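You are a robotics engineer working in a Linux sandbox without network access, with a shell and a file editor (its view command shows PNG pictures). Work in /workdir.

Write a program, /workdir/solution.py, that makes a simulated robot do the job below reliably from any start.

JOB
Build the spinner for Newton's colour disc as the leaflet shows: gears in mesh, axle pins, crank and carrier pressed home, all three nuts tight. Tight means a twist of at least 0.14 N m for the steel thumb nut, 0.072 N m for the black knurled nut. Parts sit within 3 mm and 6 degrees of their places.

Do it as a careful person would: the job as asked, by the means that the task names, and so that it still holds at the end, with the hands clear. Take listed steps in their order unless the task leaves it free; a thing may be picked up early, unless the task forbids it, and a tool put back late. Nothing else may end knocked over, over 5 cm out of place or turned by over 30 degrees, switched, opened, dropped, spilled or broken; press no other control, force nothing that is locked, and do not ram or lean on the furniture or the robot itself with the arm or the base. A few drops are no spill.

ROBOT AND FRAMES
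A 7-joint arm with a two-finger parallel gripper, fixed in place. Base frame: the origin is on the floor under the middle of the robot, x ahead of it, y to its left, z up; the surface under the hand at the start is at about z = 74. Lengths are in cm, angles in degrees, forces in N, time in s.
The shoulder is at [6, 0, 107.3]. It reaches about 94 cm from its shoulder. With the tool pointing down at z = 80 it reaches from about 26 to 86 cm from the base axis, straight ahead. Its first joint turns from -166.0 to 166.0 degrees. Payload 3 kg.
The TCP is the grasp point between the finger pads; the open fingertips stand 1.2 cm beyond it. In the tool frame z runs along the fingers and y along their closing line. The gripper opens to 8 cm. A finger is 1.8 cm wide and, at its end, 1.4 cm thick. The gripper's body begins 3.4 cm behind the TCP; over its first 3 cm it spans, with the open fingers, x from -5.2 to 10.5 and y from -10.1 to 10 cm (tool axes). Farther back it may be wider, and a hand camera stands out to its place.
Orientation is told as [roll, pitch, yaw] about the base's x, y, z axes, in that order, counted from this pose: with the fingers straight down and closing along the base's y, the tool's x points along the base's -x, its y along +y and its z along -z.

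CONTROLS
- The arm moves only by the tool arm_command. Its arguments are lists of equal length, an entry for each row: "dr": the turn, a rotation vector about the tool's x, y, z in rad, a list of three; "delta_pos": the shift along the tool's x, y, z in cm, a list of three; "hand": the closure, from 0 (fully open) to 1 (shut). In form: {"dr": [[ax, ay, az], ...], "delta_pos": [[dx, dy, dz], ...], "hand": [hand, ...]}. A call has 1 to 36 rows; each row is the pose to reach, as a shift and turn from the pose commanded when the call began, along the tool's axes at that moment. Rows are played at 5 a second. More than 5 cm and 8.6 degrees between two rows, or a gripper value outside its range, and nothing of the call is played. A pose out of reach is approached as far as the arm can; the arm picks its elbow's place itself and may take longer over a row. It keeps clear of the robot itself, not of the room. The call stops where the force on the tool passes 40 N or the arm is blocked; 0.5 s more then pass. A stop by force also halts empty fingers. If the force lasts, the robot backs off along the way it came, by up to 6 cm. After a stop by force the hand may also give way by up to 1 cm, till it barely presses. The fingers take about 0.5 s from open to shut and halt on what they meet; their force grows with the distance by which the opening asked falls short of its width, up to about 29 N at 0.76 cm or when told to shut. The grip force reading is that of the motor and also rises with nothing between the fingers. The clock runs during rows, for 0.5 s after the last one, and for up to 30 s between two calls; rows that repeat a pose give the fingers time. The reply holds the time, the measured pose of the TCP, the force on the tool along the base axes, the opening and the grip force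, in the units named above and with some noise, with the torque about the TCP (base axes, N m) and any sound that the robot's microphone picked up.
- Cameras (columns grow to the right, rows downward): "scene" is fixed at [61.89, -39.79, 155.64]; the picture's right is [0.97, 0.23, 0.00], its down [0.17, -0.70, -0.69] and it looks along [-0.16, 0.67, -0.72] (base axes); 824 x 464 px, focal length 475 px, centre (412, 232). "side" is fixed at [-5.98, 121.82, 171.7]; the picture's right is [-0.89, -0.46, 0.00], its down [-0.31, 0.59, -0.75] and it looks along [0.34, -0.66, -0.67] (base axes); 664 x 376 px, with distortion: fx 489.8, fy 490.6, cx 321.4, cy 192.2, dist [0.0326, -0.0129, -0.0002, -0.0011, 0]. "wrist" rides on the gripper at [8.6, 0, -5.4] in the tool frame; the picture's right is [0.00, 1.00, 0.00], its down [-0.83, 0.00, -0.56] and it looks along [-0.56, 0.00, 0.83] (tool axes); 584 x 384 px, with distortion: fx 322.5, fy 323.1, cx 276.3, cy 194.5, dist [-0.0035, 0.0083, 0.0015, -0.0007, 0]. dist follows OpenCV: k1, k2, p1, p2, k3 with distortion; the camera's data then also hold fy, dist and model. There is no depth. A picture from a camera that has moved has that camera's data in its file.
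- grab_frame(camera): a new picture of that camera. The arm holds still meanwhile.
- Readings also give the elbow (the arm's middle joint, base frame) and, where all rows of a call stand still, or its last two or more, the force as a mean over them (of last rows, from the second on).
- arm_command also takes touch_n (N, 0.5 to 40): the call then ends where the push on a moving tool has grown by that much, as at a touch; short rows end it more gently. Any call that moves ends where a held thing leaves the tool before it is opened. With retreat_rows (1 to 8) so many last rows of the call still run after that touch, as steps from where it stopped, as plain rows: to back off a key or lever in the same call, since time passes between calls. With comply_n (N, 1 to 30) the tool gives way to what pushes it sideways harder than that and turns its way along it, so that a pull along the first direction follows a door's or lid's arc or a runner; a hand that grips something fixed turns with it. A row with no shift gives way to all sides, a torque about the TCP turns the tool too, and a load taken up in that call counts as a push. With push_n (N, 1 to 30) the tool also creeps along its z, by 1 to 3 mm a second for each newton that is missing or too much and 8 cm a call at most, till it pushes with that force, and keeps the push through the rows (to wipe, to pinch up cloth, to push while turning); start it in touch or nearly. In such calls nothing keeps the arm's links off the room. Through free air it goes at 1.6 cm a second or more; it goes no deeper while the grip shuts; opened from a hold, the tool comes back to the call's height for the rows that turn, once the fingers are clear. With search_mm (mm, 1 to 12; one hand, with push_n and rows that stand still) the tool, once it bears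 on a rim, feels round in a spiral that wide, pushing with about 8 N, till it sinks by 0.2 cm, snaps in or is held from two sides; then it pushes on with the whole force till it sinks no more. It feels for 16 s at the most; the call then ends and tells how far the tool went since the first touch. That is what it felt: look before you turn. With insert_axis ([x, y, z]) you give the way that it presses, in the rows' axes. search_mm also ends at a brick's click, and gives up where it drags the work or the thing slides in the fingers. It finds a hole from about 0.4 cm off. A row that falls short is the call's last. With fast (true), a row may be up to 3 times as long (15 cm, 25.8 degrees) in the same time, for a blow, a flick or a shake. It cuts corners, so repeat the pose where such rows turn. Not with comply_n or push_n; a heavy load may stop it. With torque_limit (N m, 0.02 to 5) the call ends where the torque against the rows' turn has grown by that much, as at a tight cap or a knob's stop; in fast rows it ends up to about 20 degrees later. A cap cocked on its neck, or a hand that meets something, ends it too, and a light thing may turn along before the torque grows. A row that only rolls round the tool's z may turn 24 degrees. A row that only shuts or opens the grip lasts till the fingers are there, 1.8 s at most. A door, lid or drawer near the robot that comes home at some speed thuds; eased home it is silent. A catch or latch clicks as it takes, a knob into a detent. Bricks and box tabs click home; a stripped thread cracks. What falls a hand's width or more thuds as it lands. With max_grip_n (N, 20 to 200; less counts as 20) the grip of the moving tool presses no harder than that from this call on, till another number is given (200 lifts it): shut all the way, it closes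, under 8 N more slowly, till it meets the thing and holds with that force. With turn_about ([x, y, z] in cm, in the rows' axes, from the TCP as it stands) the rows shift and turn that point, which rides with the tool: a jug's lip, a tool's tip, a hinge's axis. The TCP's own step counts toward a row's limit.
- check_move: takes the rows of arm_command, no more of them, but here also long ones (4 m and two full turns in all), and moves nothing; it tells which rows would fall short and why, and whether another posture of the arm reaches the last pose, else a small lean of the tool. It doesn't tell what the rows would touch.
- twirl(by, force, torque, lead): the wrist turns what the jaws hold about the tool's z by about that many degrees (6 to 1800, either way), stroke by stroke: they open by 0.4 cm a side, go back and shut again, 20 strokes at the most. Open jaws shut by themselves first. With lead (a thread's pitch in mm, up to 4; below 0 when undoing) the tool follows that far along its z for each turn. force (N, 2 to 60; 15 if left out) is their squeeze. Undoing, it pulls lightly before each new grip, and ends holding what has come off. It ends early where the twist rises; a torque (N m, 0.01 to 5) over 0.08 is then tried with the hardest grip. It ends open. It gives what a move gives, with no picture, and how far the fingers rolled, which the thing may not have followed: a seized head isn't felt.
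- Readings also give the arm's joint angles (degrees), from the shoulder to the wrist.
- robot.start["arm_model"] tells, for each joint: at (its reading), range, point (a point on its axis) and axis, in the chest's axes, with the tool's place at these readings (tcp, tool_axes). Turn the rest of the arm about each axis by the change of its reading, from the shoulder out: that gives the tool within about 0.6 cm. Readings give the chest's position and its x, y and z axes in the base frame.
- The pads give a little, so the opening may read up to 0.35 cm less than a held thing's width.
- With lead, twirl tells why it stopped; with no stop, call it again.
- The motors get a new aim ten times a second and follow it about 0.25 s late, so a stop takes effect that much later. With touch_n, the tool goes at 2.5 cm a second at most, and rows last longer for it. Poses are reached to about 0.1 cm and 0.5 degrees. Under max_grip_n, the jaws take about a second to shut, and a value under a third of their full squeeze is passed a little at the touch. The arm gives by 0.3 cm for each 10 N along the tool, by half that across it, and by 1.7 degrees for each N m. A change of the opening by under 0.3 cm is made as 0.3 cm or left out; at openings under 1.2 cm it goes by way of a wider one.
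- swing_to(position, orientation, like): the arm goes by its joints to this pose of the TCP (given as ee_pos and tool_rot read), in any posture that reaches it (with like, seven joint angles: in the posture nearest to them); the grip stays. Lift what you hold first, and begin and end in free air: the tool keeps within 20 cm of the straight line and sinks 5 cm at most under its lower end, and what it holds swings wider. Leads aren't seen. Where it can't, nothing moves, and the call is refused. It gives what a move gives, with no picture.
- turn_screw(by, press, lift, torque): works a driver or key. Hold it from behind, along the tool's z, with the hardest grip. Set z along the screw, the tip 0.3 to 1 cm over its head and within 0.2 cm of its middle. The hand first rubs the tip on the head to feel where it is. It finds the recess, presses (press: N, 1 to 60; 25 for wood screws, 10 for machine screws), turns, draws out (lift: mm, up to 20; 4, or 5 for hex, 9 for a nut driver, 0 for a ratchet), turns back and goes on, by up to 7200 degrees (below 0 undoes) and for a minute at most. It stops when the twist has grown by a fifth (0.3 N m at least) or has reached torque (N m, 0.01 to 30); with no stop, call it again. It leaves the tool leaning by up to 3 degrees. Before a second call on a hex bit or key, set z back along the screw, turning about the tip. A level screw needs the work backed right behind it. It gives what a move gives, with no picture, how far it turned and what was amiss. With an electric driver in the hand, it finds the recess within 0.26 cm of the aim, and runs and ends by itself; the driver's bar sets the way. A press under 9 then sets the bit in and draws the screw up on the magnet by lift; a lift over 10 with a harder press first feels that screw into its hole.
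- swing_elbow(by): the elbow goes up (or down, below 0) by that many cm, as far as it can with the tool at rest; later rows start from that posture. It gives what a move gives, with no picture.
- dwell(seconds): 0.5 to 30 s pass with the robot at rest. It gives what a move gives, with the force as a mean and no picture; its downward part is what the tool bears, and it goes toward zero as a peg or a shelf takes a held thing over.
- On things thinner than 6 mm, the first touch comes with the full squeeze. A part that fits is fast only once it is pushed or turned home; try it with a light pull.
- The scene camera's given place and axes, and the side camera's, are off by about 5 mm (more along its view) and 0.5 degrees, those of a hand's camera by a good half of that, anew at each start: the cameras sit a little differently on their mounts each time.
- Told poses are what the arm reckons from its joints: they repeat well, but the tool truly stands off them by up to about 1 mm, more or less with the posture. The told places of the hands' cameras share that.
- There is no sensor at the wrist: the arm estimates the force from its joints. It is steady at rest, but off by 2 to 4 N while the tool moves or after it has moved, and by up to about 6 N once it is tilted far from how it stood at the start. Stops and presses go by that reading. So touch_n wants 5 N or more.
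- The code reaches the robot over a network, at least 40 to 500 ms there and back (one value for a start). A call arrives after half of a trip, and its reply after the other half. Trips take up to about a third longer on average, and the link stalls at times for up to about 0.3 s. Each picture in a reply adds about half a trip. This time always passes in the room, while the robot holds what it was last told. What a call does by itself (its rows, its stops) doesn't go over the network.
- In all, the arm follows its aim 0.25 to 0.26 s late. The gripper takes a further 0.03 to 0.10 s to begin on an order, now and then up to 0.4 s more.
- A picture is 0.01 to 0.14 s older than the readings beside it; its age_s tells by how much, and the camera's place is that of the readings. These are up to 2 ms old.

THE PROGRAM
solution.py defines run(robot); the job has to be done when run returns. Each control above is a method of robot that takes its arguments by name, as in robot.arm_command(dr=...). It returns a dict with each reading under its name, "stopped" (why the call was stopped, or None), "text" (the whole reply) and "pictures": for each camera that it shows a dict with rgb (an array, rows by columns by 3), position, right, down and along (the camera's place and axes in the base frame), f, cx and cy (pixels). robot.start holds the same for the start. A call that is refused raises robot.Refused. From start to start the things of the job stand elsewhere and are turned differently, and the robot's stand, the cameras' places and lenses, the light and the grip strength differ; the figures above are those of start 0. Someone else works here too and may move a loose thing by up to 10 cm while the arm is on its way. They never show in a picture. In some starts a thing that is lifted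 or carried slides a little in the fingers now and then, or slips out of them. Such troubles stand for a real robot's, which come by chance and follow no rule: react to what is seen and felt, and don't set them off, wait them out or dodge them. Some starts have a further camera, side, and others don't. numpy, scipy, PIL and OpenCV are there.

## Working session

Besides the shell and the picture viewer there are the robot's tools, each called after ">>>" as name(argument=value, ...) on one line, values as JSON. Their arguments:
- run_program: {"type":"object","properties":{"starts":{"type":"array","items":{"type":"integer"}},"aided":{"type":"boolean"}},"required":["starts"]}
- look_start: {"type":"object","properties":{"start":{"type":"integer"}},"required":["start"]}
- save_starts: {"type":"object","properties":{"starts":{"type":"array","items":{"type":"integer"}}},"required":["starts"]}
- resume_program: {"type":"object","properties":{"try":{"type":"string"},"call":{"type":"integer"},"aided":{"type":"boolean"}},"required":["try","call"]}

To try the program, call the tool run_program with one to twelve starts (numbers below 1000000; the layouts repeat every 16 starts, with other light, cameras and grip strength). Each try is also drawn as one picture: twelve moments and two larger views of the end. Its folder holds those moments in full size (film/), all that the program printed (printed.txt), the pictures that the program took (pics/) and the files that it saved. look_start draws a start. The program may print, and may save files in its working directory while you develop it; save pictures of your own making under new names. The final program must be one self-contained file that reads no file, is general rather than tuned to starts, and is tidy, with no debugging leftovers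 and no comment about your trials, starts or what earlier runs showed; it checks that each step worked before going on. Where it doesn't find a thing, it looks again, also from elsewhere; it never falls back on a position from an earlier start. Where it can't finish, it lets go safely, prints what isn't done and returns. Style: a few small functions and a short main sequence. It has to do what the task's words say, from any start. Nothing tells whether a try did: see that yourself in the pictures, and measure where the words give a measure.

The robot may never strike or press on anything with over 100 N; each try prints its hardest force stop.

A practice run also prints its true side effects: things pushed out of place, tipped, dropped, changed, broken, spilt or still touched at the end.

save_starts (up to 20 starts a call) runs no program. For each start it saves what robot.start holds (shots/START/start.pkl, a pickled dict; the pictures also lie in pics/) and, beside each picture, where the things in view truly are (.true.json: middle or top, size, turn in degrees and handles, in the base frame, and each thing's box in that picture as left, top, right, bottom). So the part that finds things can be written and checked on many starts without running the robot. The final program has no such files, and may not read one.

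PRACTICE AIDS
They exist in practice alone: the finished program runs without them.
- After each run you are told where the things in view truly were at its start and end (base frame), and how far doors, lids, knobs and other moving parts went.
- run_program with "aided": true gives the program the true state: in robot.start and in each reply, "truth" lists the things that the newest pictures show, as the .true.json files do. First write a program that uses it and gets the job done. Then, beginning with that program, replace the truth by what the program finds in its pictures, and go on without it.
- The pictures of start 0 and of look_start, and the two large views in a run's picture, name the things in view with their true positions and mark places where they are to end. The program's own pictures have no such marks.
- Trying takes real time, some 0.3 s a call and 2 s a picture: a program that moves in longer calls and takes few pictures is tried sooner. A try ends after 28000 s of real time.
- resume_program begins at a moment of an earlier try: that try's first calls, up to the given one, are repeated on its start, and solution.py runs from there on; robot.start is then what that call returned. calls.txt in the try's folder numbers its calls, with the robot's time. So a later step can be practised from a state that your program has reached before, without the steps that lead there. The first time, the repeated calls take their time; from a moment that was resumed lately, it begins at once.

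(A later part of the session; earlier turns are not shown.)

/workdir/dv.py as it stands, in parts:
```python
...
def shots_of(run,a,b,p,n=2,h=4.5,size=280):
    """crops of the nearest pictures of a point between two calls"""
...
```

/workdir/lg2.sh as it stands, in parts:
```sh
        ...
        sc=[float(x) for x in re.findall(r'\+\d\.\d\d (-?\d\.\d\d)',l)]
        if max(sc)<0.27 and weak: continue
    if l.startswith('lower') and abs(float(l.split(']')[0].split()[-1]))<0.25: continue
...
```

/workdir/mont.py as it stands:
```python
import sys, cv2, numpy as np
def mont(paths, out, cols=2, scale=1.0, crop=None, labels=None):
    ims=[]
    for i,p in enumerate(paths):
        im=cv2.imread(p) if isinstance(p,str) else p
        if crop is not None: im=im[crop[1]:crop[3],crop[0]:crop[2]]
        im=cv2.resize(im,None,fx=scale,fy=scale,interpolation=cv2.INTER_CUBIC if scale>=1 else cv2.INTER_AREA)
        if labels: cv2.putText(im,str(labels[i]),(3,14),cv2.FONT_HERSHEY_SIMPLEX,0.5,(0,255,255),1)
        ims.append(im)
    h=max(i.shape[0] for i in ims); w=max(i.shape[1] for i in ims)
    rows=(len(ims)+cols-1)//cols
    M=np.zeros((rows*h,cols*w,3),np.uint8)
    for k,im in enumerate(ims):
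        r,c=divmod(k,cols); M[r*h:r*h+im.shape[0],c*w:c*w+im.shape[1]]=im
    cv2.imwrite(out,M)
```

```bash
cd /workdir && sed -i 's/if max(sc)<0.27 and weak/if max(sc+[0])<0.27 and weak/' lg2.sh; sh lg2.sh 025_start84 293 710 | grep -v "leads;" | cut -c1-170 | head -40; echo ----; sh lg2.sh 025_start86 212 670 | grep -v "leads;" | cut -c1-150 | head -24; grep -n "==" runs/025_start86/log.txt | tail -8
```

```text
301 examine [53.78 1.06 223.5] | 90: +0.45 0.33 TRUE [60.5, 44.7, 82.6] tilt 0 [53.9, 21.3, 75.0] tilt 90
327 examine [53.81 21.5 129.] | 0: +0.00 0.30 | 90: +0.00 0.32 TRUE [60.5, 44.7, 82.6] tilt 0 [53.9, 21.3, 75.0] tilt 90
368 way up 22.55 101.72 True
369 scoop [-0.02 -0.01 0.01] 1.96 of 2.2 yaw 102 lean 45 #700 t=1759.4
371 set down False [11.68 61.96 77.8] yaw -15 lean -35 1.96 [24.34]
376 examine [11.86 62.29 0.] | 0: +1.80 0.69 | 90: +2.20 0.33 TRUE [60.5, 44.7, 82.6] tilt 0 [11.8, 62.4, 76.9] tilt 180
377 lift merit 23 cost 0 turn -45
378 scoop [0.03 0.03 -0.01] 2.11 of 2.2 yaw 50 lean 0 #722 t=1810.2
380 lay [11.76 62. 77.84] 140.03 2.09 merit 42 margin 4.9
381 lower [0.03 0.06 1.12] [-0.5 0.2 0.2] #724 t=1819.8 touch
385 examine [11.92 61.94 0.] | 0: +1.80 0.66 | 90: +2.20 0.29
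386 way up 21.85 100.0 False
387 lift merit 22 cost 0 turn -60
388 scoop [-0.09 -0.02 0.03] 1.98 of 2.2 yaw 35 lean 0 #739 t=1853.9
390 lay [11.75 62.12 77.88] 160.02 1.98 merit 42 margin 4.9
391 lower [-0.05 -0.02 1.08] [-0.6 0.3 1.2] #741 t=1862.7 touch
395 examine [11.84 61.98 0.] | 0: +1.80 0.67 | 90: +2.20 0.30
396 way up 21.69 100.0 False
397 lift merit 22 cost 0 turn 0
398 scoop [0.01 -0.03 -0.01] 1.98 of 2.2 yaw 95 lean 0 #756 t=1895.0
400 lay [11.69 62.03 77.84] 179.97 1.98 merit 43 margin 4.9
401 lower [0.09 0.06 1.11] [-0.8 1.3 1.9] #758 t=1903.4 touch
405 examine [11.79 61.99 0.] | 0: +1.80 0.68 | 90: +2.20 0.31 TRUE [60.5, 44.7, 82.6] tilt 0 [11.7, 62.1, 76.9] tilt 180
406 way up 21.91 100.0 False
407 lift merit 22 cost 0 turn 0
408 scoop [0.05 -0.02 0.01] 1.98 of 2.2 yaw 95 lean 0 #772 t=1937.5
410 lay [11.71 61.99 77.86] 179.98 1.98 merit 43 margin 4.9
411 lower [0.03 0.04 1.09] [-0.9 -1.2 0.9] #774 t=1945.9 touch
415 examine [11.8 62.05 0.] | 0: +1.80 0.68 | 90: +2.20 0.29 TRUE [60.5, 44.7, 82.6] tilt 0 [11.7, 62.1, 76.9] tilt 180
416 way up 21.96 100.0 False
417 lift merit 22 cost 0 turn 0
418 scoop [-0.01 0.03 0.02] 1.96 of 2.2 yaw 95 lean 0 #788 t=1980.3
420 lay [11.76 62.05 77.87] -179.97 1.96 merit 43 margin 4.9
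421 lower [0.02 0.07 1.08] [-1.1 1.3 0.6] #790 t=1988.7 touch
425 examine [11.78 62.04 0.] | 0: +1.80 0.67 | 90: +2.20 0.31 TRUE [60.5, 44.7, 82.6] tilt 0 [11.7, 62.2, 76.9] tilt 180
426 way up 22.02 100.0 False
427 lift merit 22 cost 0 turn -90
428 scoop [0. -0.01 0.] 1.98 of 2.2 yaw 5 lean 0 #804 t=2025.2
430 lay [11.71 62.04 77.85] 179.99 1.98 merit 42 margin 4.9
431 lower [0.03 0.04 1.09] [-0.6 -1.3 0.1] #806 t=2033.3 touch
----
214 DROPPED at [47.9 45.19 91.] 1 of 4 #394 t=972.3
216 == crank #398 t=977.3
239 seated [0. 0.02] rise -0.14 score 0.09
244 examine [49.79 50.11 309.] | 0: +0.90 0.33 | 21: +0.45 0.29 TRUE
277 examine [44.62 56.52 129.] | 0: +0.90 0.34 | 21: +0.90 0.33 TRUE
296 lift merit -55 cost 2 turn 0
297 scoop [-0.02 0.04 6.17] 3.76 of 1.8 yaw 74 lean 0 #518 t=1803.9 touch
298 MISHAP the fingers missed their hold [44.82 56.29 83.07] 3.76 #518 t=1803.9 touch
299 == crank #521 t=1807.1
342 seated [0. 0.03] rise -0.15 score 0.08
347 examine [49.84 50.08 309.] | 0: +0.90 0.34 | 21: +0.90 0.29 TRUE
380 examine [44.66 56.59 129.] | 0: +0.90 0.34 | 21: +0.90 0.30 TRUE
399 lift merit -55 cost 2 turn 0
400 scoop [-0.01 0.11 6.18] 3.81 of 1.8 yaw 80 lean 0 #660 t=2769.3 touch
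401 MISHAP the fingers missed their hold [49.61 50.46 83.08] 3.81 #660 t=2769.3 touch
402 == crank #663 t=2772.5
434 seated [0. 0.02] rise -0.14 score 0.08
439 examine [49.84 50.04 309.] | 0: +0.90 0.34 | 21: +0.90 0.29 TRUE
465 examine [44.64 56.56 129.] | 0: +0.90 0.34 | 21: +0.90 0.33 TRUE
484 lift merit -55 cost 4 turn -15
485 scoop [0.05 0.07 6.21] 3.85 of 1.8 yaw 65 lean 0 #789 t=3642.8 touch
486 MISHAP the fingers missed their hold [49.89 50.11 83.11] 3.85 #789 t=3642.8 touch
487 == crank #792 t=3646.2
525 seated [0. 0.02] rise -0.14 score 0.08
190:== thumb nut #351 t=745.0
209:== crank #386 t=951.0
216:== crank #398 t=977.3
299:== crank #521 t=1807.1
402:== crank #663 t=2772.5
487:== crank #792 t=3646.2
582:== crank #928 t=4566.6
667:== crank #1057 t=5438.6
```

```bash
cd /workdir && cat > t24.py <<'EOF'
from dv import *
ims=[]
ims+=shots_of('025_start80',540,556,np.array([57.9,24.8,75.]),2,5)
ims+=shots_of('025_start80',558,575,np.array([21.5,60.5,77.]),1,5)
ims+=shots_of('025_start80',630,645,np.array([73.6,18.3,78.]),1,6)
ims+=shots_of('025_start80',655,668,np.array([48.5,30.,84.]),2,6)
ims+=shots_of('025_start86',398,500,np.array([48.5,44.,84.]),2,6)
ims+=shots_of('025_start84',513,540,np.array([53.9,21.3,75.]),2,4)
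ims+=shots_of('025_start92',461,472,np.array([50.5,50.7,74.5]),2,14)
while len(ims)%6: ims.append(ims[0]*0)
cv2.imwrite('v/m.png',np.vstack([np.hstack(ims[i:i+6]) for i in range(0,len(ims),6)]))
EOF
python3 t24.py
```

```text
(no output)
```

View /workdir/v/m.png

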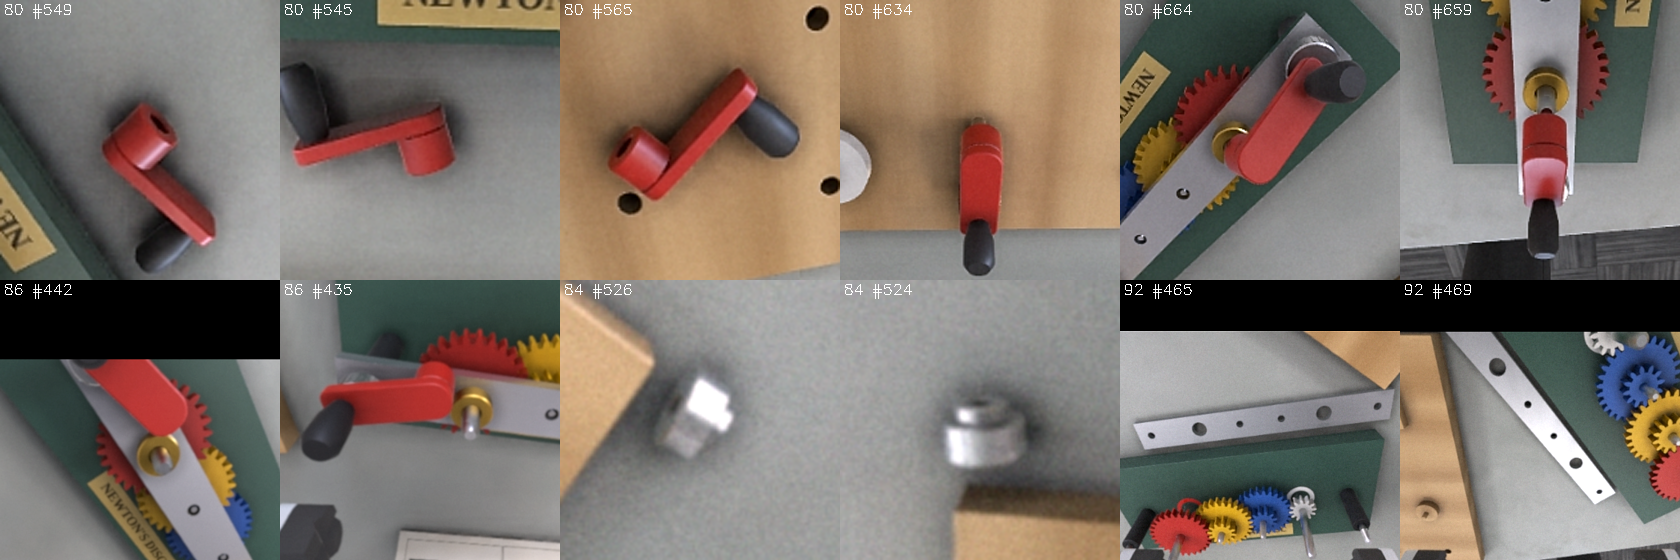

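```bash
cd /workdir && wc -l src/*.py && cat src/a_model.py
```

```text
  311 src/a_model.py
  242 src/b_vision.py
  218 src/c_arm.py
  975 src/d_job.py
   66 src/z_debug.py
 1812 total
"""Builds the spinner for Newton's colour disc, step by step as the leaflet shows.

Lengths are in cm, angles in degrees. A place is (x, y, yaw) in the robot's base frame.
Heights of parts are counted from the top of the board or base that they stand on.
"""
import copy
import functools
import itertools
from dataclasses import dataclass

import cv2
import numpy as np
from scipy import ndimage
from scipy.optimize import least_squares
from scipy.spatial import KDTree
from scipy.spatial.transform import Rotation

TABLE_Z = 74.0
BOARD_Z = TABLE_Z + 2.2
BASE_Z = TABLE_Z + 2.7
FINGERTIP = 1.25            # beyond the TCP
UP = np.array([0.0, 0.0, 1.0])


class Trouble(Exception):
    """The job can't go on."""


class Mishap(Trouble):
    """A step went wrong and can be tried anew."""


# ---------------------------------------------------------------- shapes of the kit

def turned(points, yaw):
    """Points (x, y or x, y, z) turned about the vertical."""
    out = np.array(points, float)
    c, s = np.cos(np.radians(yaw)), np.sin(np.radians(yaw))
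    out[..., :2] = out[..., :2] @ np.array([[c, s], [-s, c]])
    return out


def at(place, points, z=0.0):
    """Points (x, y, z) of a thing's own frame in the base frame."""
    return turned(points, place[2]) + [place[0], place[1], z]


def wrap(angle, period=360.0):
    return (angle + period / 2) % period - period / 2


def ring(radius, z, x=0.0, y=0.0):
    """An outline is an array of rows: a point and the direction of the edge there."""
    a = np.linspace(0, 2 * np.pi, int(np.clip(50 * radius, 16, 90)), endpoint=False)
    return np.c_[x + radius * np.cos(a), y + radius * np.sin(a), z + 0 * a, -np.sin(a), np.cos(a), 0 * a]


def line(start, end, step=0.3):
    start, way = np.array(start, float), np.subtract(end, start)
    count = max(2, int(np.linalg.norm(way) / step))
    points = start + way * (np.arange(count)[:, None] + 0.5) / count
    return np.c_[points, np.tile(way / np.linalg.norm(way), (count, 1))]


def box(half_x, half_y, z, y=0.0, step=0.3):
    corners = [(-half_x, y - half_y, z), (half_x, y - half_y, z), (half_x, y + half_y, z), (-half_x, y + half_y, z)]
    return np.vstack([line(corners[k - 1], corners[k], step) for k in range(4)])


def teeth(count, z):
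    """The flanks of a gear's teeth, with a tooth along x."""
    pitch = 0.1 * count
    foot = 0.175 if count > 20 else 0.135
    flanks = np.vstack([line((pitch + r0, side * w0, z), (pitch + r1, side * w1, z), 0.1) for side in (-1, 1)
                        for r0, w0, r1, w1 in ((-0.2, foot, 0.0, 0.13), (0.0, 0.13, 0.14, 0.07))])
    return np.vstack([np.c_[turned(flanks[:, :3], a), turned(flanks[:, 3:], a)] for a in np.arange(count) * 360 / count])


GREY, WOOD, GREEN = (130, 132, 130), (155, 120, 85), (38, 60, 50)
BLACK, STEEL, WHITE, BRASS = (38, 37, 40), (115, 115, 118), (175, 172, 170), (135, 105, 40)
RED, ORANGE, YELLOW, BLUE, MOTLEY = (145, 40, 36), (190, 98, 36), (165, 130, 30), (34, 60, 115), (90, 80, 90)
STUD_X, SPINDLE_X, PIN_X = 11.0, 6.06, 2.02


@dataclass
class Face:
    """What a thing shows from above."""
    z: float
    outline: np.ndarray
    skin: np.ndarray            # points that show its colour
    colour: tuple
    period: float = 0.0         # the turn after which it repeats
    skirt: np.ndarray = None    # the lower rim of its wall
    bore: float = 0.0
    gaps = None                 # lines along which it has no edge
    blur = 0.0                  # the size of details that are to be overlooked

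    def seen_from(self, eye):
        """The outline, with the side of the lower rim that faces an eye in the thing's own frame."""
        if self.skirt is None:
            return self.outline
        rim = self.skirt[:, :2]
        return np.vstack([self.outline, self.skirt[((eye[:2] - rim) * rim).sum(1) > 0]])


def round_face(z, radius, bore, wall, colour):
    outline = np.vstack([ring(radius, z), ring(bore, z)]) if bore else ring(radius, z)
    return Face(z, outline, ring((radius + max(bore, 0.3)) / 2, z), colour, 0, ring(radius, z - wall) if wall else None, bore)


def gear_face(count, z, wall, colour):
    return Face(z, teeth(count, z), ring(0.1 * count - 0.45, z), colour, 360 / count, teeth(count, z - wall) if wall else None)


def bridge_face(z):
    holes = [ring(r, z, side * x) for side in (-1, 1) for x, r in ((PIN_X, 0.32), (SPINDLE_X, 0.63), (STUD_X, 0.33))]
    skin = np.vstack([line((-12, y, z), (12, y, z), 1.0) for y in (-1, 1)])
    return Face(z, np.vstack([box(12.3, 1.4, z)] + holes), skin, STEEL, 180)


def crank_face(z):
    nose = ring(0.88, z)
    sides = [line((-3.6, y, z), (0, y, z), 0.2) for y in (-0.88, 0.88)]
    return Face(z, np.vstack([nose[nose[:, 0] > 0]] + sides), line((-2.2, 0, z), (0.5, 0, z)), RED, 360, ring(0.88, 0))


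def disc_face(z):
    hub = round_face(z, 1.15, 0.3, 0, BLACK)
    return Face(z, np.vstack([hub.outline, ring(4.9, z - 0.87)]), hub.skin, BLACK)


@dataclass(eq=False)
class Plate:
    """A board or the base."""
    name: str
    half: tuple         # half its length and width
    z: float            # its top in the base frame
    colour: tuple
    handles: list       # the studs or pegs (x, y, width, height of the TCP) by which it can be slid
    marks: tuple = ()   # outlines printed on it
    patches: tuple = ()  # and their colours (x, y, radius, colour)

    @property
    def face(self):
        skin = box(self.half[0] - 0.6, self.half[1] - 0.3, 0, step=1.0)
        return Face(0, np.vstack([box(*self.half, 0, step=0.5), *self.marks]), skin, self.colour)

    @property
    def top(self):
        """Points all over its top and along its edge."""
        x, y = np.meshgrid(*[np.linspace(-h, h, int(2 * h) + 1) for h in self.half])
        return np.vstack([np.c_[x.ravel(), y.ravel(), 0 * x.ravel()], box(*self.half, 0)[:, :3]])

    def margin(self, place, points):
        """How far inside the edge of the plate at a place the outermost of some points (x, y) is."""
        return (self.half - abs(turned(points - place[:2], -place[2]))).min()

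    def gap(self, place, points):
        """The least distance of points (x, y) from the plate at a place; 0 where one is over it."""
        return np.linalg.norm(np.maximum(abs(turned(points - place[:2], -place[2])) - self.half, 0), axis=-1).min()


BASE = Plate("base", (14, 6), BASE_Z, GREEN, [(-STUD_X, 0, 0.6, 3.7), (STUD_X, 0, 0.6, 3.7)],
             (box(5.0, 0.91, 0, y=-4.59, step=0.2), *(ring(r, 0, x) for x in (-SPINDLE_X, SPINDLE_X) for r in (1.03, 1.52))),
             ((-SPINDLE_X, 0, 1.4, RED), (SPINDLE_X, 0, 1.4, WHITE), *((x, -4.6, 0.9, (160, 135, 80)) for x in np.arange(-4, 4.1, 0.5))))
GEAR_BOARD = Plate("gear board", (13, 14), BOARD_Z, WOOD, [(0, -2, 2.4, 1.45)])
NUT_BOARD = Plate("nut board", (12.5, 14), BOARD_Z, WOOD, [(-3, -4, 0.5, 1.45)])
PLATES = [BASE, GEAR_BOARD, NUT_BOARD]
STUDS = [(-STUD_X, 0.3, 0, 6.6), (STUD_X, 0.3, 0, 6.6)]


@dataclass(eq=False)
class Part:
    name: str
    board: Plate
    home: tuple         # its place on the board
    face: Face
    bulk: list          # the upright cylinders (x, radius, bottom, top) that it fills
    width: float        # where it is gripped
    grip_z: float       # the height of the TCP in the grip
    seat: tuple         # its place along the base, and how much higher it sits there than on the board
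    travel: float       # the way from first touch to seat
    play: float = 0.35  # how far from its place on the board it may be

    @property
    def bottom(self):
        return self.bulk[0][2]

    @property
    def top(self):
        return max(top for x, _, _, top in self.bulk if abs(x) < 1)

    @property
    def body(self):
        """Points all over it."""
        return np.vstack(solids(self.bulk, (0, 0, 0), 0))

    def poses(self):
        """The ways in which it can rest on a floor, upright first."""
        return [Pose(self, *way) for way in [(0, [self.grip_z]), *FALLS.get(self.name, [])]]

    def leaning(self):
        """The ways in which it can rest with one end on an edge."""
        return [Pose(self, tip, FALLS[self.name][0][1]) for tip in LEANS.get(self.name, [])]


def gear(name, home, colour, seat, travel):
    return Part(name, GEAR_BOARD, home, gear_face(28, 1.6, 0.8, colour), [(0, 3, 0.8, 1.6), (0, 1.4, 1.6, 2.7)], 2.65, 2.97, seat, travel)


def spindle(name, home, face, radius, grip_z, seat):
    bulk = [(0, 0.4, -1.7, 0), (0, 0.7, 0, face.z - 0.85), (0, radius, face.z - 0.85, face.z), (0, 0.4, face.z, 7.6)]
    return Part(name, GEAR_BOARD, home, face, bulk, 0.8, grip_z, (seat, 0), 1.7)


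PINS = [Part("axle pin", GEAR_BOARD, (x, -10.5), round_face(1.2, 0.7, 0, 1.2, STEEL),
             [(0, 0.3, -1.6, 0), (0, 0.7, 0, 1.2), (0, 0.3, 1.2, 5.15)], 0.6, 2.55, (seat, 0), 1.6)
        for x, seat in ((-3.5, PIN_X), (-9.5, -PIN_X))]
DISC_SPINDLE = spindle("disc spindle", (9, -10.5), gear_face(12, 2.05, 0.85, WHITE), 1.4, 4.7, SPINDLE_X)
SPACER = Part("spacer", GEAR_BOARD, (2.5, -10.5), round_face(0.95, 0.7, 0.33, 0.95, ORANGE), [(0, 0.7, 0, 1)], 1.4, 1.4, (-PIN_X, 1.2), 3.95)
BLUE_GEAR = gear("blue gear", (8.5, -3), BLUE, (PIN_X, 0.4), 3.95)
YELLOW_GEAR = gear("yellow gear", (0, -2), YELLOW, (-PIN_X, 1.4), 2.95)
CRANK_SPINDLE = spindle("crank spindle", (-8.5, -3), gear_face(28, 3.95, 0.85, RED), 3.0, 5.4, -SPINDLE_X)
PILLARS = [Part("pillar", NUT_BOARD, (x, -4), round_face(4.6, 0.8, 0.33, 4.6, BLACK), [(0, 0.8, 0, 4.6)], 1.6, 3.7, (seat, 0), 6.6)
           for x, seat in ((-9, STUD_X), (-3, -STUD_X))]
BRIDGE = Part("bridge", GEAR_BOARD, (0, 8.5), bridge_face(1.6), [(x, 1.5, 1.0, 1.6) for x in np.linspace(-11, 11, 15)],
              2.8, 1.6, (0, 3.6), 3.0, play=1.5)
BUSHES = [Part("bush", NUT_BOARD, (x, -4), round_face(1.35, 1.0, 0.41, 0.8, BRASS), [(0, 0.6, 0, 0.55), (0, 1, 0.55, 1.35)],
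               2.0, 1.92, (seat, 4.65), 2.95) for x, seat in ((3, SPINDLE_X), (9, -SPINDLE_X))]
THUMB_NUTS = [Part("thumb nut", NUT_BOARD, (x, -10.5), round_face(1.38, 1.1, 0.32, 1.38, STEEL), [(0, 1.1, 0, 1.4)],
                   2.2, 1.65, (seat, 5.2), 1.4) for x, seat in ((-9, STUD_X), (-3, -STUD_X))]
CRANK = Part("crank", NUT_BOARD, (-6.4, 3.5), crank_face(2.05),
             [(0, 0.9, 0, 2.05), *((x, 0.89, 1.3, 2.05) for x in (-1.2, -2.4, -3.5)), (-3.5, 0.8, 2.05, 4.5)], 1.8, 2.0, (-SPINDLE_X, 6.2), 1.4)
CARRIER = Part("carrier", NUT_BOARD, (-7.5, 10), round_face(2.2, 1.7, 0, 0.6, WHITE),
               [(0, 0.9, 0, 1.6), (0, 1.7, 1.6, 2.2), (0, 0.3, 2.2, 4.7)], 0.55, 3.55, (SPINDLE_X, 6.2), 1.4)
DISC = Part("colour disc", NUT_BOARD, (5.5, 7), disc_face(2.18), [(0, 5, 1.0, 1.3), (0, 1.15, 1.3, 2.2)],
            2.3, 2.65, (SPINDLE_X, 7.4), 2.5)
BLACK_NUT = Part("black nut", NUT_BOARD, (6, -10.5), round_face(1.38, 1.3, 0.32, 1.38, BLACK), [(0, 1.3, 0, 1.4)],
                 2.6, 1.65, (SPINDLE_X, 9.6), 1.4)
PARTS = [*PINS, DISC_SPINDLE, SPACER, BLUE_GEAR, YELLOW_GEAR, CRANK_SPINDLE, *PILLARS, BRIDGE, *BUSHES, *THUMB_NUTS,
         CRANK, CARRIER, DISC, BLACK_NUT]
MATES = {BLUE_GEAR: (DISC_SPINDLE, DISC_SPINDLE.face), YELLOW_GEAR: (BLUE_GEAR, gear_face(12, 2.7, 0, BLUE)),
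         CRANK_SPINDLE: (YELLOW_GEAR, gear_face(12, 2.7, 0, YELLOW))}
# how parts come to rest after a fall: the angle by which they are tipped over, and where along the axis they are gripped then
FALLS = {"axle pin": [(96, [2.4, 4.4, 3.7])],
         "disc spindle": [(100, [3.6, 4.8, 6.1])],
         "spacer": [(90, [0.8])],
         "crank spindle": [(62, [5.6, 6.1]), (125, [0.6, 6.1])],
         "pillar": [(90, [2.3, 1.0, 3.1])],
         "bush": [(90, [1.1]), (54, [1.1]), (180, [0.9])],
         "thumb nut": [(90, [1.1])],
         "crank": [(21, [1.9], 180), (90, [3.4], 90, -3.5), (90, [3.4], -90, -3.5), (146, [1.2])],
         "carrier": [(63, [3.55]), (119, [1.9])],
         "black nut": [(90, [1.1])]}
LEANS = {"axle pin": [55, 75, 115, 133], "disc spindle": [62, 80, 120], "crank spindle": [42, 85, 105], "pillar": [45, 67]}


class Pose:
    """The face of a part that is spun about its axis and tipped over towards x; its origin is on the floor, under the first grip."""

    def __init__(self, part, tip, grips, spin=0, grip_x=0):
        self.part, self.tip, self.colour = part, tip, part.face.colour
        self.axes = Rotation.from_euler("zy", [spin, tip], degrees=True).as_matrix()
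        self.grips = np.array([(grip_x, 0, z) for z in grips])
        self.width = 2 * max(r for x, r, low, top in part.bulk if x == grip_x and low <= grips[0] <= top) if tip else part.width
        self.lift = -((part.body - self.grips[0]) @ self.axes[2]).min()
        self.z = self.lift if tip else part.face.z - part.bottom
        self.by_face = tip < 30 and part not in (*PINS, *MATES)
        self.period = 360 if tip % 180 else part.face.period * self.by_face
        self.blur = 0.28 * (part in (BLUE_GEAR, YELLOW_GEAR))
        self.full = 0.74 if part in (DISC_SPINDLE, *MATES, BRIDGE) else 1.0     # teeth and long edges never match in full
        self.outline = self.seen_from(np.array([0, 1, 100]))
        x, radius, bottom, top = max(part.bulk, key=lambda cylinder: cylinder[1])
        wall = np.vstack([ring(0.8 * radius, z)[:, :3] for z in np.linspace(bottom, top, 5)[1:-1]])
        self.skin = self.laid(part.face.skin if self.by_face else wall[wall[:, :2] @ self.axes[2, :2] > -0.01] + [x, 0, 0])
        beyond = [line((0, y, end + 0.4 * way), (0, y, end + 2.4 * way), 0.2)
                  for y in (-0.25, 0.25) for end, way in ((part.bottom, -1), (part.top, 1))]
        self.gaps = self.laid(np.vstack(beyond)) if part.bottom < 0 and not self.by_face else None

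    def laid(self, rows):
        """Points or outline rows of the upright part, in this pose."""
        points = (rows[..., :3] - self.grips[0]) @ self.axes.T + self.lift * UP
        return np.c_[points, rows[:, 3:] @ self.axes.T] if rows.shape[-1] > 3 else points

    def seen_from(self, eye):
        """The walls and rims that an eye sees; on a shaft it is the edges of the gleam that show, on a gear the pitch circle."""
        part, sight = self.part, (eye - self.z * UP) @ self.axes
        if self.by_face:
            return self.laid(part.face.seen_from(sight))
        sight /= np.linalg.norm(sight)
        across = np.cross(UP, sight) / np.linalg.norm(sight[:2])
        bulk = [(x, min(radius, 2.8), bottom, top) for x, radius, bottom, top in part.bulk]
        rows = [ring(part.face.bore, part.top if sight[2] > 0 else part.bottom)] if part.face.bore and abs(sight[2]) > 0.3 else []
        for x, radius, bottom, top in bulk:
            aside = across * radius * (0.6 if radius < 0.5 else 1)
            rows += [line([x, 0, bottom] + side * aside, [x, 0, top] + side * aside, 0.15) for side in (-1, 1)]
            for rim, facing in ((ring(radius, bottom, x), sight[2] < 0), (ring(radius, top, x), sight[2] > 0)):
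                rows.append(rim[facing | (np.cross(rim[:, 3:], UP) @ sight > 0)][::2])
        rows = np.vstack(rows)
        xs, ys, zs = np.moveaxis(rows[:, None, :3] + np.linspace(0.1, 6, 30)[:, None] * sight, -1, 0)
        hidden = [(np.hypot(xs - x, ys) < radius) & (bottom < zs) & (zs < top) for x, radius, bottom, top in bulk if radius > 0.5]
        return self.laid(rows[~np.any(hidden, axis=(0, 2))])


def solids(bulk, place, z):
    """For each cylinder of a thing at its place, points on its rims, wall and top."""
    return [np.vstack([at(place, ring(r, height, x)[::3, :3], z)
                       for r, height in [(radius / 2, top)] + [(radius, h) for h in np.linspace(bottom, top, 6)]])
            for x, radius, bottom, top in bulk]
```

```bash
cd /workdir && cat src/b_vision.py
```

```text
# ---------------------------------------------------------------- seeing

def balanced(image):
    """The picture without its colour cast, which is taken from its greyer half."""
    rgb = image[::4, ::4].reshape(-1, 3)
    rgb = rgb[(rgb.min(1) > 45) & (rgb.max(1) < 250)]
    if len(rgb) < 100:
        return image
    ratios = rgb / rgb.mean(1, keepdims=True)
    greys = ratios[np.ptp(ratios, axis=1) < 0.25]
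    return image / np.median(greys, axis=0) if len(greys) > 100 else image


class View:
    """A picture with its camera; mount is the camera's offset (shift, turn) from its told place."""

    def __init__(self, picture, mount=np.zeros(6)):
        self.image = balanced(picture["rgb"].astype(np.float32))
        self.lens = np.array([[picture["f"], 0, picture["cx"]], [0, picture.get("fy", picture["f"]), picture["cy"]], [0, 0, 1]])
        self.dist = np.array(picture.get("dist", np.zeros(5)), float)
        self.told_axes = Rotation.from_matrix(np.array([picture[k] for k in ("right", "down", "along")]).T).as_matrix()
        self.told_origin = np.array(picture["position"], float)
        self.clear = np.ones(self.image.shape[:2], np.uint8)
        self.set_mount(mount)

    def behind(self, bodies):
        """The same view, without what these convex bodies hide."""
        view = copy.copy(self)
        view.clear = self.clear.copy()
        for points in bodies:
            hull = cv2.convexHull(self.pixels(points).astype(np.int32))
            cv2.fillConvexPoly(view.clear, hull, 0)
            cv2.polylines(view.clear, [hull], True, 0, 7)
        return view

    def set_mount(self, mount):
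        self.axes = self.told_axes @ Rotation.from_rotvec(mount[3:6]).as_matrix()
        self.origin = self.told_origin + self.told_axes @ mount[:3]

    def pixels(self, points):
        q = (np.asarray(points, float) - self.origin) @ self.axes
        x, y = (np.clip(q[..., k] / np.maximum(q[..., 2], 1e-3), -2, 2) for k in (0, 1))
        k1, k2, p1, p2 = self.dist[:4]
        r = np.minimum(x * x + y * y, 2)
        gain = 1 + k1 * r + k2 * r * r
        x, y = x * gain + 2 * p1 * x * y + p2 * (r + 2 * x * x), y * gain + p1 * (r + 2 * y * y) + 2 * p2 * x * y
        return np.stack([x, y], -1) * np.diag(self.lens)[:2] + self.lens[:2, 2]

    def sees(self, pixels, margin=1.0):
        size = np.array(self.image.shape[1::-1])
        column, row = np.moveaxis(np.clip(pixels, 0, size - 1).astype(int), -1, 0)
        return np.all((pixels > margin) & (pixels < size - 1 - margin), axis=-1) & (self.clear[row, column] > 0)

    def outline(self, face, place, z):
        return face.seen_from(turned(self.origin - [*place[:2], z], -place[2]))

    def share(self, outline, place, z):
        """How much of an outline is in sight."""
        return self.sees(self.pixels(at(place, outline[:, :3], z))).mean()

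    def colours(self, pixels):
        return cv2.remap(self.image, pixels.astype(np.float32), None, cv2.INTER_LINEAR, borderMode=cv2.BORDER_REPLICATE)

    def from_above(self, centre, z, half, step):
        """The level plane at height z round a centre, as a picture with columns along x and rows along y."""
        ticks = np.arange(-round(half / step), round(half / step) + 1) * step
        x, y = np.meshgrid(centre[0] + ticks, centre[1] + ticks)
        pixels = self.pixels(np.stack([x, y, z + 0 * x], -1))
        return self.colours(pixels), self.sees(pixels), ticks


def tints(rgb):
    """Brightness and two colour contrasts, with strong colours toned down."""
    r, g, b = np.moveaxis(np.log(np.asarray(rgb, np.float32) + 12), -1, 0)
    return np.stack([0.25 * (r + g + b), np.tanh(4 * (r - g)), np.tanh(3 * (g - b))], -1)


def plate_sketch(plate, patches, step):
    """A plate with patches of colour (x, y, radius, colour) and a margin of table, as seen from above."""
    x, y = np.meshgrid(*[np.arange(-round((h + 2) / step), round((h + 2) / step) + 1) * step for h in plate.half])
    sketch = np.where(((abs(x) < plate.half[0]) & (abs(y) < plate.half[1]))[..., None], plate.colour, GREY)
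    for px, py, radius, colour in patches:
        sketch[np.hypot(x - px, y - py) < radius] = colour
    return cv2.GaussianBlur(tints(sketch), (0, 0), 1.0)


def spot_plate(view, plate, patches, centre, half, yaws=range(0, 360, 5), step=0.6):
    """The rough place of a plate in a view, and how well it matches (0 to 1)."""
    top, seen, _ = view.from_above(centre, plate.z, half, step / 2)
    top[~seen] = np.median(view.image, axis=(0, 1))
    top = cv2.GaussianBlur(tints(top), (0, 0), 1.5)[::2, ::2]
    sketch, middle = plate_sketch(plate, patches, step), (len(top) - 1) / 2
    best = (np.r_[centre[:2], 0], 0.0)
    for yaw in yaws:
        level = cv2.warpAffine(top, cv2.getRotationMatrix2D((middle, middle), float(yaw), 1), top.shape[:2])
        _, score, _, corner = cv2.minMaxLoc(cv2.matchTemplate(level, sketch, cv2.TM_CCOEFF_NORMED))
        if score > best[1]:
            offset = (corner + (np.array(sketch.shape[1::-1]) - 1) / 2 - middle) * step
            best = (np.r_[centre[:2] + turned(offset, yaw), yaw], score)
    return best


def stamp(points, weights, step):
    """Weighted points (x, y) as a filter kernel."""
    half = int(np.abs(points).max() / step) + 2
    kernel = np.zeros((2 * half + 1, 2 * half + 1), np.float32)
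    cells = np.rint(points / step).astype(int) + half
    np.add.at(kernel, (cells[:, 1], cells[:, 0]), weights / len(points))
    return kernel


def edge_field(top, blur):
    """For each cell the doubled direction of its colour edge as a vector, of length 1 at a clear edge."""
    soft = cv2.GaussianBlur(np.log(top + 15), (0, 0), max(blur, 0.9))
    gx, gy = (cv2.Sobel(soft, cv2.CV_32F, *order) / 8 for order in ((1, 0), (0, 1)))
    power = (gx * gx + gy * gy).sum(-1) + 0.04 ** 2
    return (gy * gy - gx * gx).sum(-1) / power, -2 * (gx * gy).sum(-1) / power


def face_scores(view, face, z, centre, half, step, yaws, least_share):
    """For each turn, how well a face matches in each cell round a centre, when its part stands at height z.

    What is hidden of the face does not count against it as long as some share of it is in sight."""
    level = z + face.z
    top, seen, _ = view.from_above(centre, level, half, step)
    seen = seen.astype(np.float32)
    field = [part * seen for part in edge_field(top, face.blur / step)]
    likeness = np.exp(-((tints(top) - tints(face.colour)) ** 2 * np.float32([1.2, 2.5, 2.5])).sum(-1)) * seen

    def flat(points, yaw):
        """Where points of the face appear in the level plane, from its centre."""
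        rays = at((*centre[:2], yaw), points, z) - view.origin
        return (view.origin + rays * (level - view.origin[2]) / rays[:, 2:])[:, :2] - centre[:2]

    def mean(points, *terms):
        """For each cell, the mean over the points in sight round it of some pictures, each with its weights."""
        share, *sums = (cv2.filter2D(image, -1, stamp(points, weights, step)) for image, weights in ((seen, 1.0), *terms))
        return sum(sums) / np.maximum(share, least_share)

    def along(outline, yaw):
        """For each cell, how well edges run along an outline that is centred there."""
        points = flat(outline[:, :3], yaw)
        dx, dy = (flat(outline[:, :3] + 0.01 * outline[:, 3:], yaw) - points).T
        return mean(points, *zip(field, (np.cos(2 * np.arctan2(dy, dx)), np.sin(2 * np.arctan2(dy, dx)))))

    def score(yaw):
        edges = along(view.outline(face, (*centre[:2], yaw), z), yaw) - (0 if face.gaps is None else np.maximum(along(face.gaps, yaw), 0))
        return edges * np.sqrt(np.clip(mean(flat(face.skin[:, :3], yaw), (likeness, 1.0)), 0, 1))
    return np.array([score(yaw) for yaw in yaws], np.float32)


def match_face(views, face, z, centre, reach, yaws):
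    """The place within reach of a centre at which a face matches best in some views, and its score."""
    half = reach + np.abs(face.outline[:, :2]).max() + 2
    pixel = np.linalg.norm(views[0].origin - [*centre[:2], z + face.z]) / views[0].lens[0, 0]
    step = min(max(pixel, half / 170, reach / 35), 0.15)
    scores = sum(face_scores(view, face, z, centre, half, step, yaws, 0.75 if isinstance(face, Pose) else 0.4) for view in views) / len(views)
    ticks = (np.arange(scores.shape[1]) - scores.shape[1] // 2) * step
    scores[:, np.hypot(*np.meshgrid(ticks, ticks)) > reach] = -1
    turn, row, column = np.unravel_index(scores.argmax(), scores.shape)
    return np.array([centre[0] + ticks[column], centre[1] + ticks[row], yaws[turn]]), float(scores[turn, row, column])


def nearest_edges(view, outline, place, z, window):
    """For each outline point: the strongest edge across it within a window of pixels, the normal, and if there is one."""
    points = at(place, outline[:, :3], z)
    pixels = view.pixels(points)
    along = view.pixels(points + 0.01 * turned(outline[:, 3:], place[2])) - pixels
    along /= np.linalg.norm(along, axis=1, keepdims=True) + 1e-12
    across = np.c_[along[:, 1], -along[:, 0]]
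    offsets = np.arange(-window - 2, window + 2.01, 0.25)
    grid = pixels[:, None] + across[:, None] * offsets[None, :, None]
    profile = sum(view.colours(grid + k * along[:, None]) for k in (-0.7, 0, 0.7)) / 3
    slope = 4 * np.linalg.norm(ndimage.gaussian_filter1d(profile, 2.5, axis=1, order=1), axis=2)[:, 7:-7]
    peak, rows = slope[:, 1:-1].argmax(1) + 1, np.arange(len(points))
    before, here, after = (slope[rows, peak + k] for k in (-1, 0, 1))
    shift = offsets[7:-7][peak] + 0.25 * np.clip((before - after) / np.minimum(2 * (before - 2 * here + after), -1e-6), -1, 1)
    good = (here >= np.maximum(before, after)) & (here > 3) & view.sees(pixels, window + 2)
    return pixels + across * shift[:, None], across, good


def misfit(view, outline, place, z, edges):
    pixels, across, good = edges
    return ((view.pixels(at(place, outline[:, :3], z)) - pixels) * across).sum(1)[good]


def fit_outline(view, outline, place, z, windows=(2, 1.5)):
    """A place refined on the edges of an outline, and the share of what is in sight of it that lies on edges."""
    place = np.array(place, float)
    for window in windows:
        edges, start = nearest_edges(view, outline, place, z, window), place
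        place = least_squares(lambda p: np.r_[misfit(view, outline, p, z, edges), (p - start) * [1, 1, 0.2]],
                              start, loss="cauchy", f_scale=window / 4).x
    hits = np.sum(abs(misfit(view, outline, place, z, edges)) < 0.8)
    return place, float(hits / len(outline) / max(view.share(outline, place, z), 0.2))


def yaws_of(face, yaw, spread):
    """The turns to try for a face: those within a spread of the expected one that look different."""
    spread = min(spread, face.period / 2)
    return yaw + np.linspace(-spread, spread, 1 + 2 * int(spread / (3.5 if face.period == 30 else 1.5)))


def find_face(view, face, z, place, reach, spread=15):
    """The exact place of a face near an expected one, and its score."""
    found, score = match_face([view], face, z, place, reach, yaws_of(face, place[2], spread))
    return fit_outline(view, view.outline(face, found, z), found, z)[0], score


def find_rise(view, face, z, place, rises, spread):
    """How much higher than expected a face stands over its place; with its exact place there, and its score."""
    tries = [(*match_face([view], face, z + rise, place, 0.16, yaws_of(face, place[2], spread)), rise) for rise in rises]
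    found, score, rise = max(tries, key=lambda t: t[1] - 0.03 * abs(t[2]))
    found = fit_outline(view, view.outline(face, found, z + rise), found, z + rise)[0]
    sight = np.r_[found[:2], z + rise + face.z] - view.origin
    back = (found - place)[:2] @ sight[:2] / (sight[:2] @ sight[:2])
    return rise - back * sight[2], found - [*(back * sight[:2]), 0], score


def find_plate(view, plate, place, reach, turn):
    """The exact place of a plate within a reach and a turn of an expected one, and the share of its outline found."""
    if reach:
        place = match_face([view], plate.face, plate.z, place, reach, place[2] + np.arange(-turn, turn + 0.1, 0.5))[0]
    return fit_outline(view, plate.face.outline, place, plate.z, (3, 2, 1.5))


def fit_mount(views, place):
    """The hand camera's offset and the base's place that agree best with views of the bare base."""
    outline, guess = BASE.face.outline, np.r_[np.zeros(6), place]
    edges = [nearest_edges(v, outline, find_plate(v, BASE, place, 1.5, 3)[0], BASE_Z, 1.5) for v in views]

    def errors(values, scale):
        for view in views:
            view.set_mount(values[:6])
        pixels = np.concatenate([misfit(v, outline, values[6:], BASE_Z, e) for v, e in zip(views, edges)])
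        return np.r_[scale * np.arctan(pixels / scale), values[:3] / 0.5, values[3:6] / 0.005]
    for scale in (10, 1.5, 0.4):
        fit = least_squares(errors, guess, x_scale="jac", args=(scale,))
        guess = fit.x
    return guess[:6], guess[6:], float(np.median(abs(fit.fun)))
```

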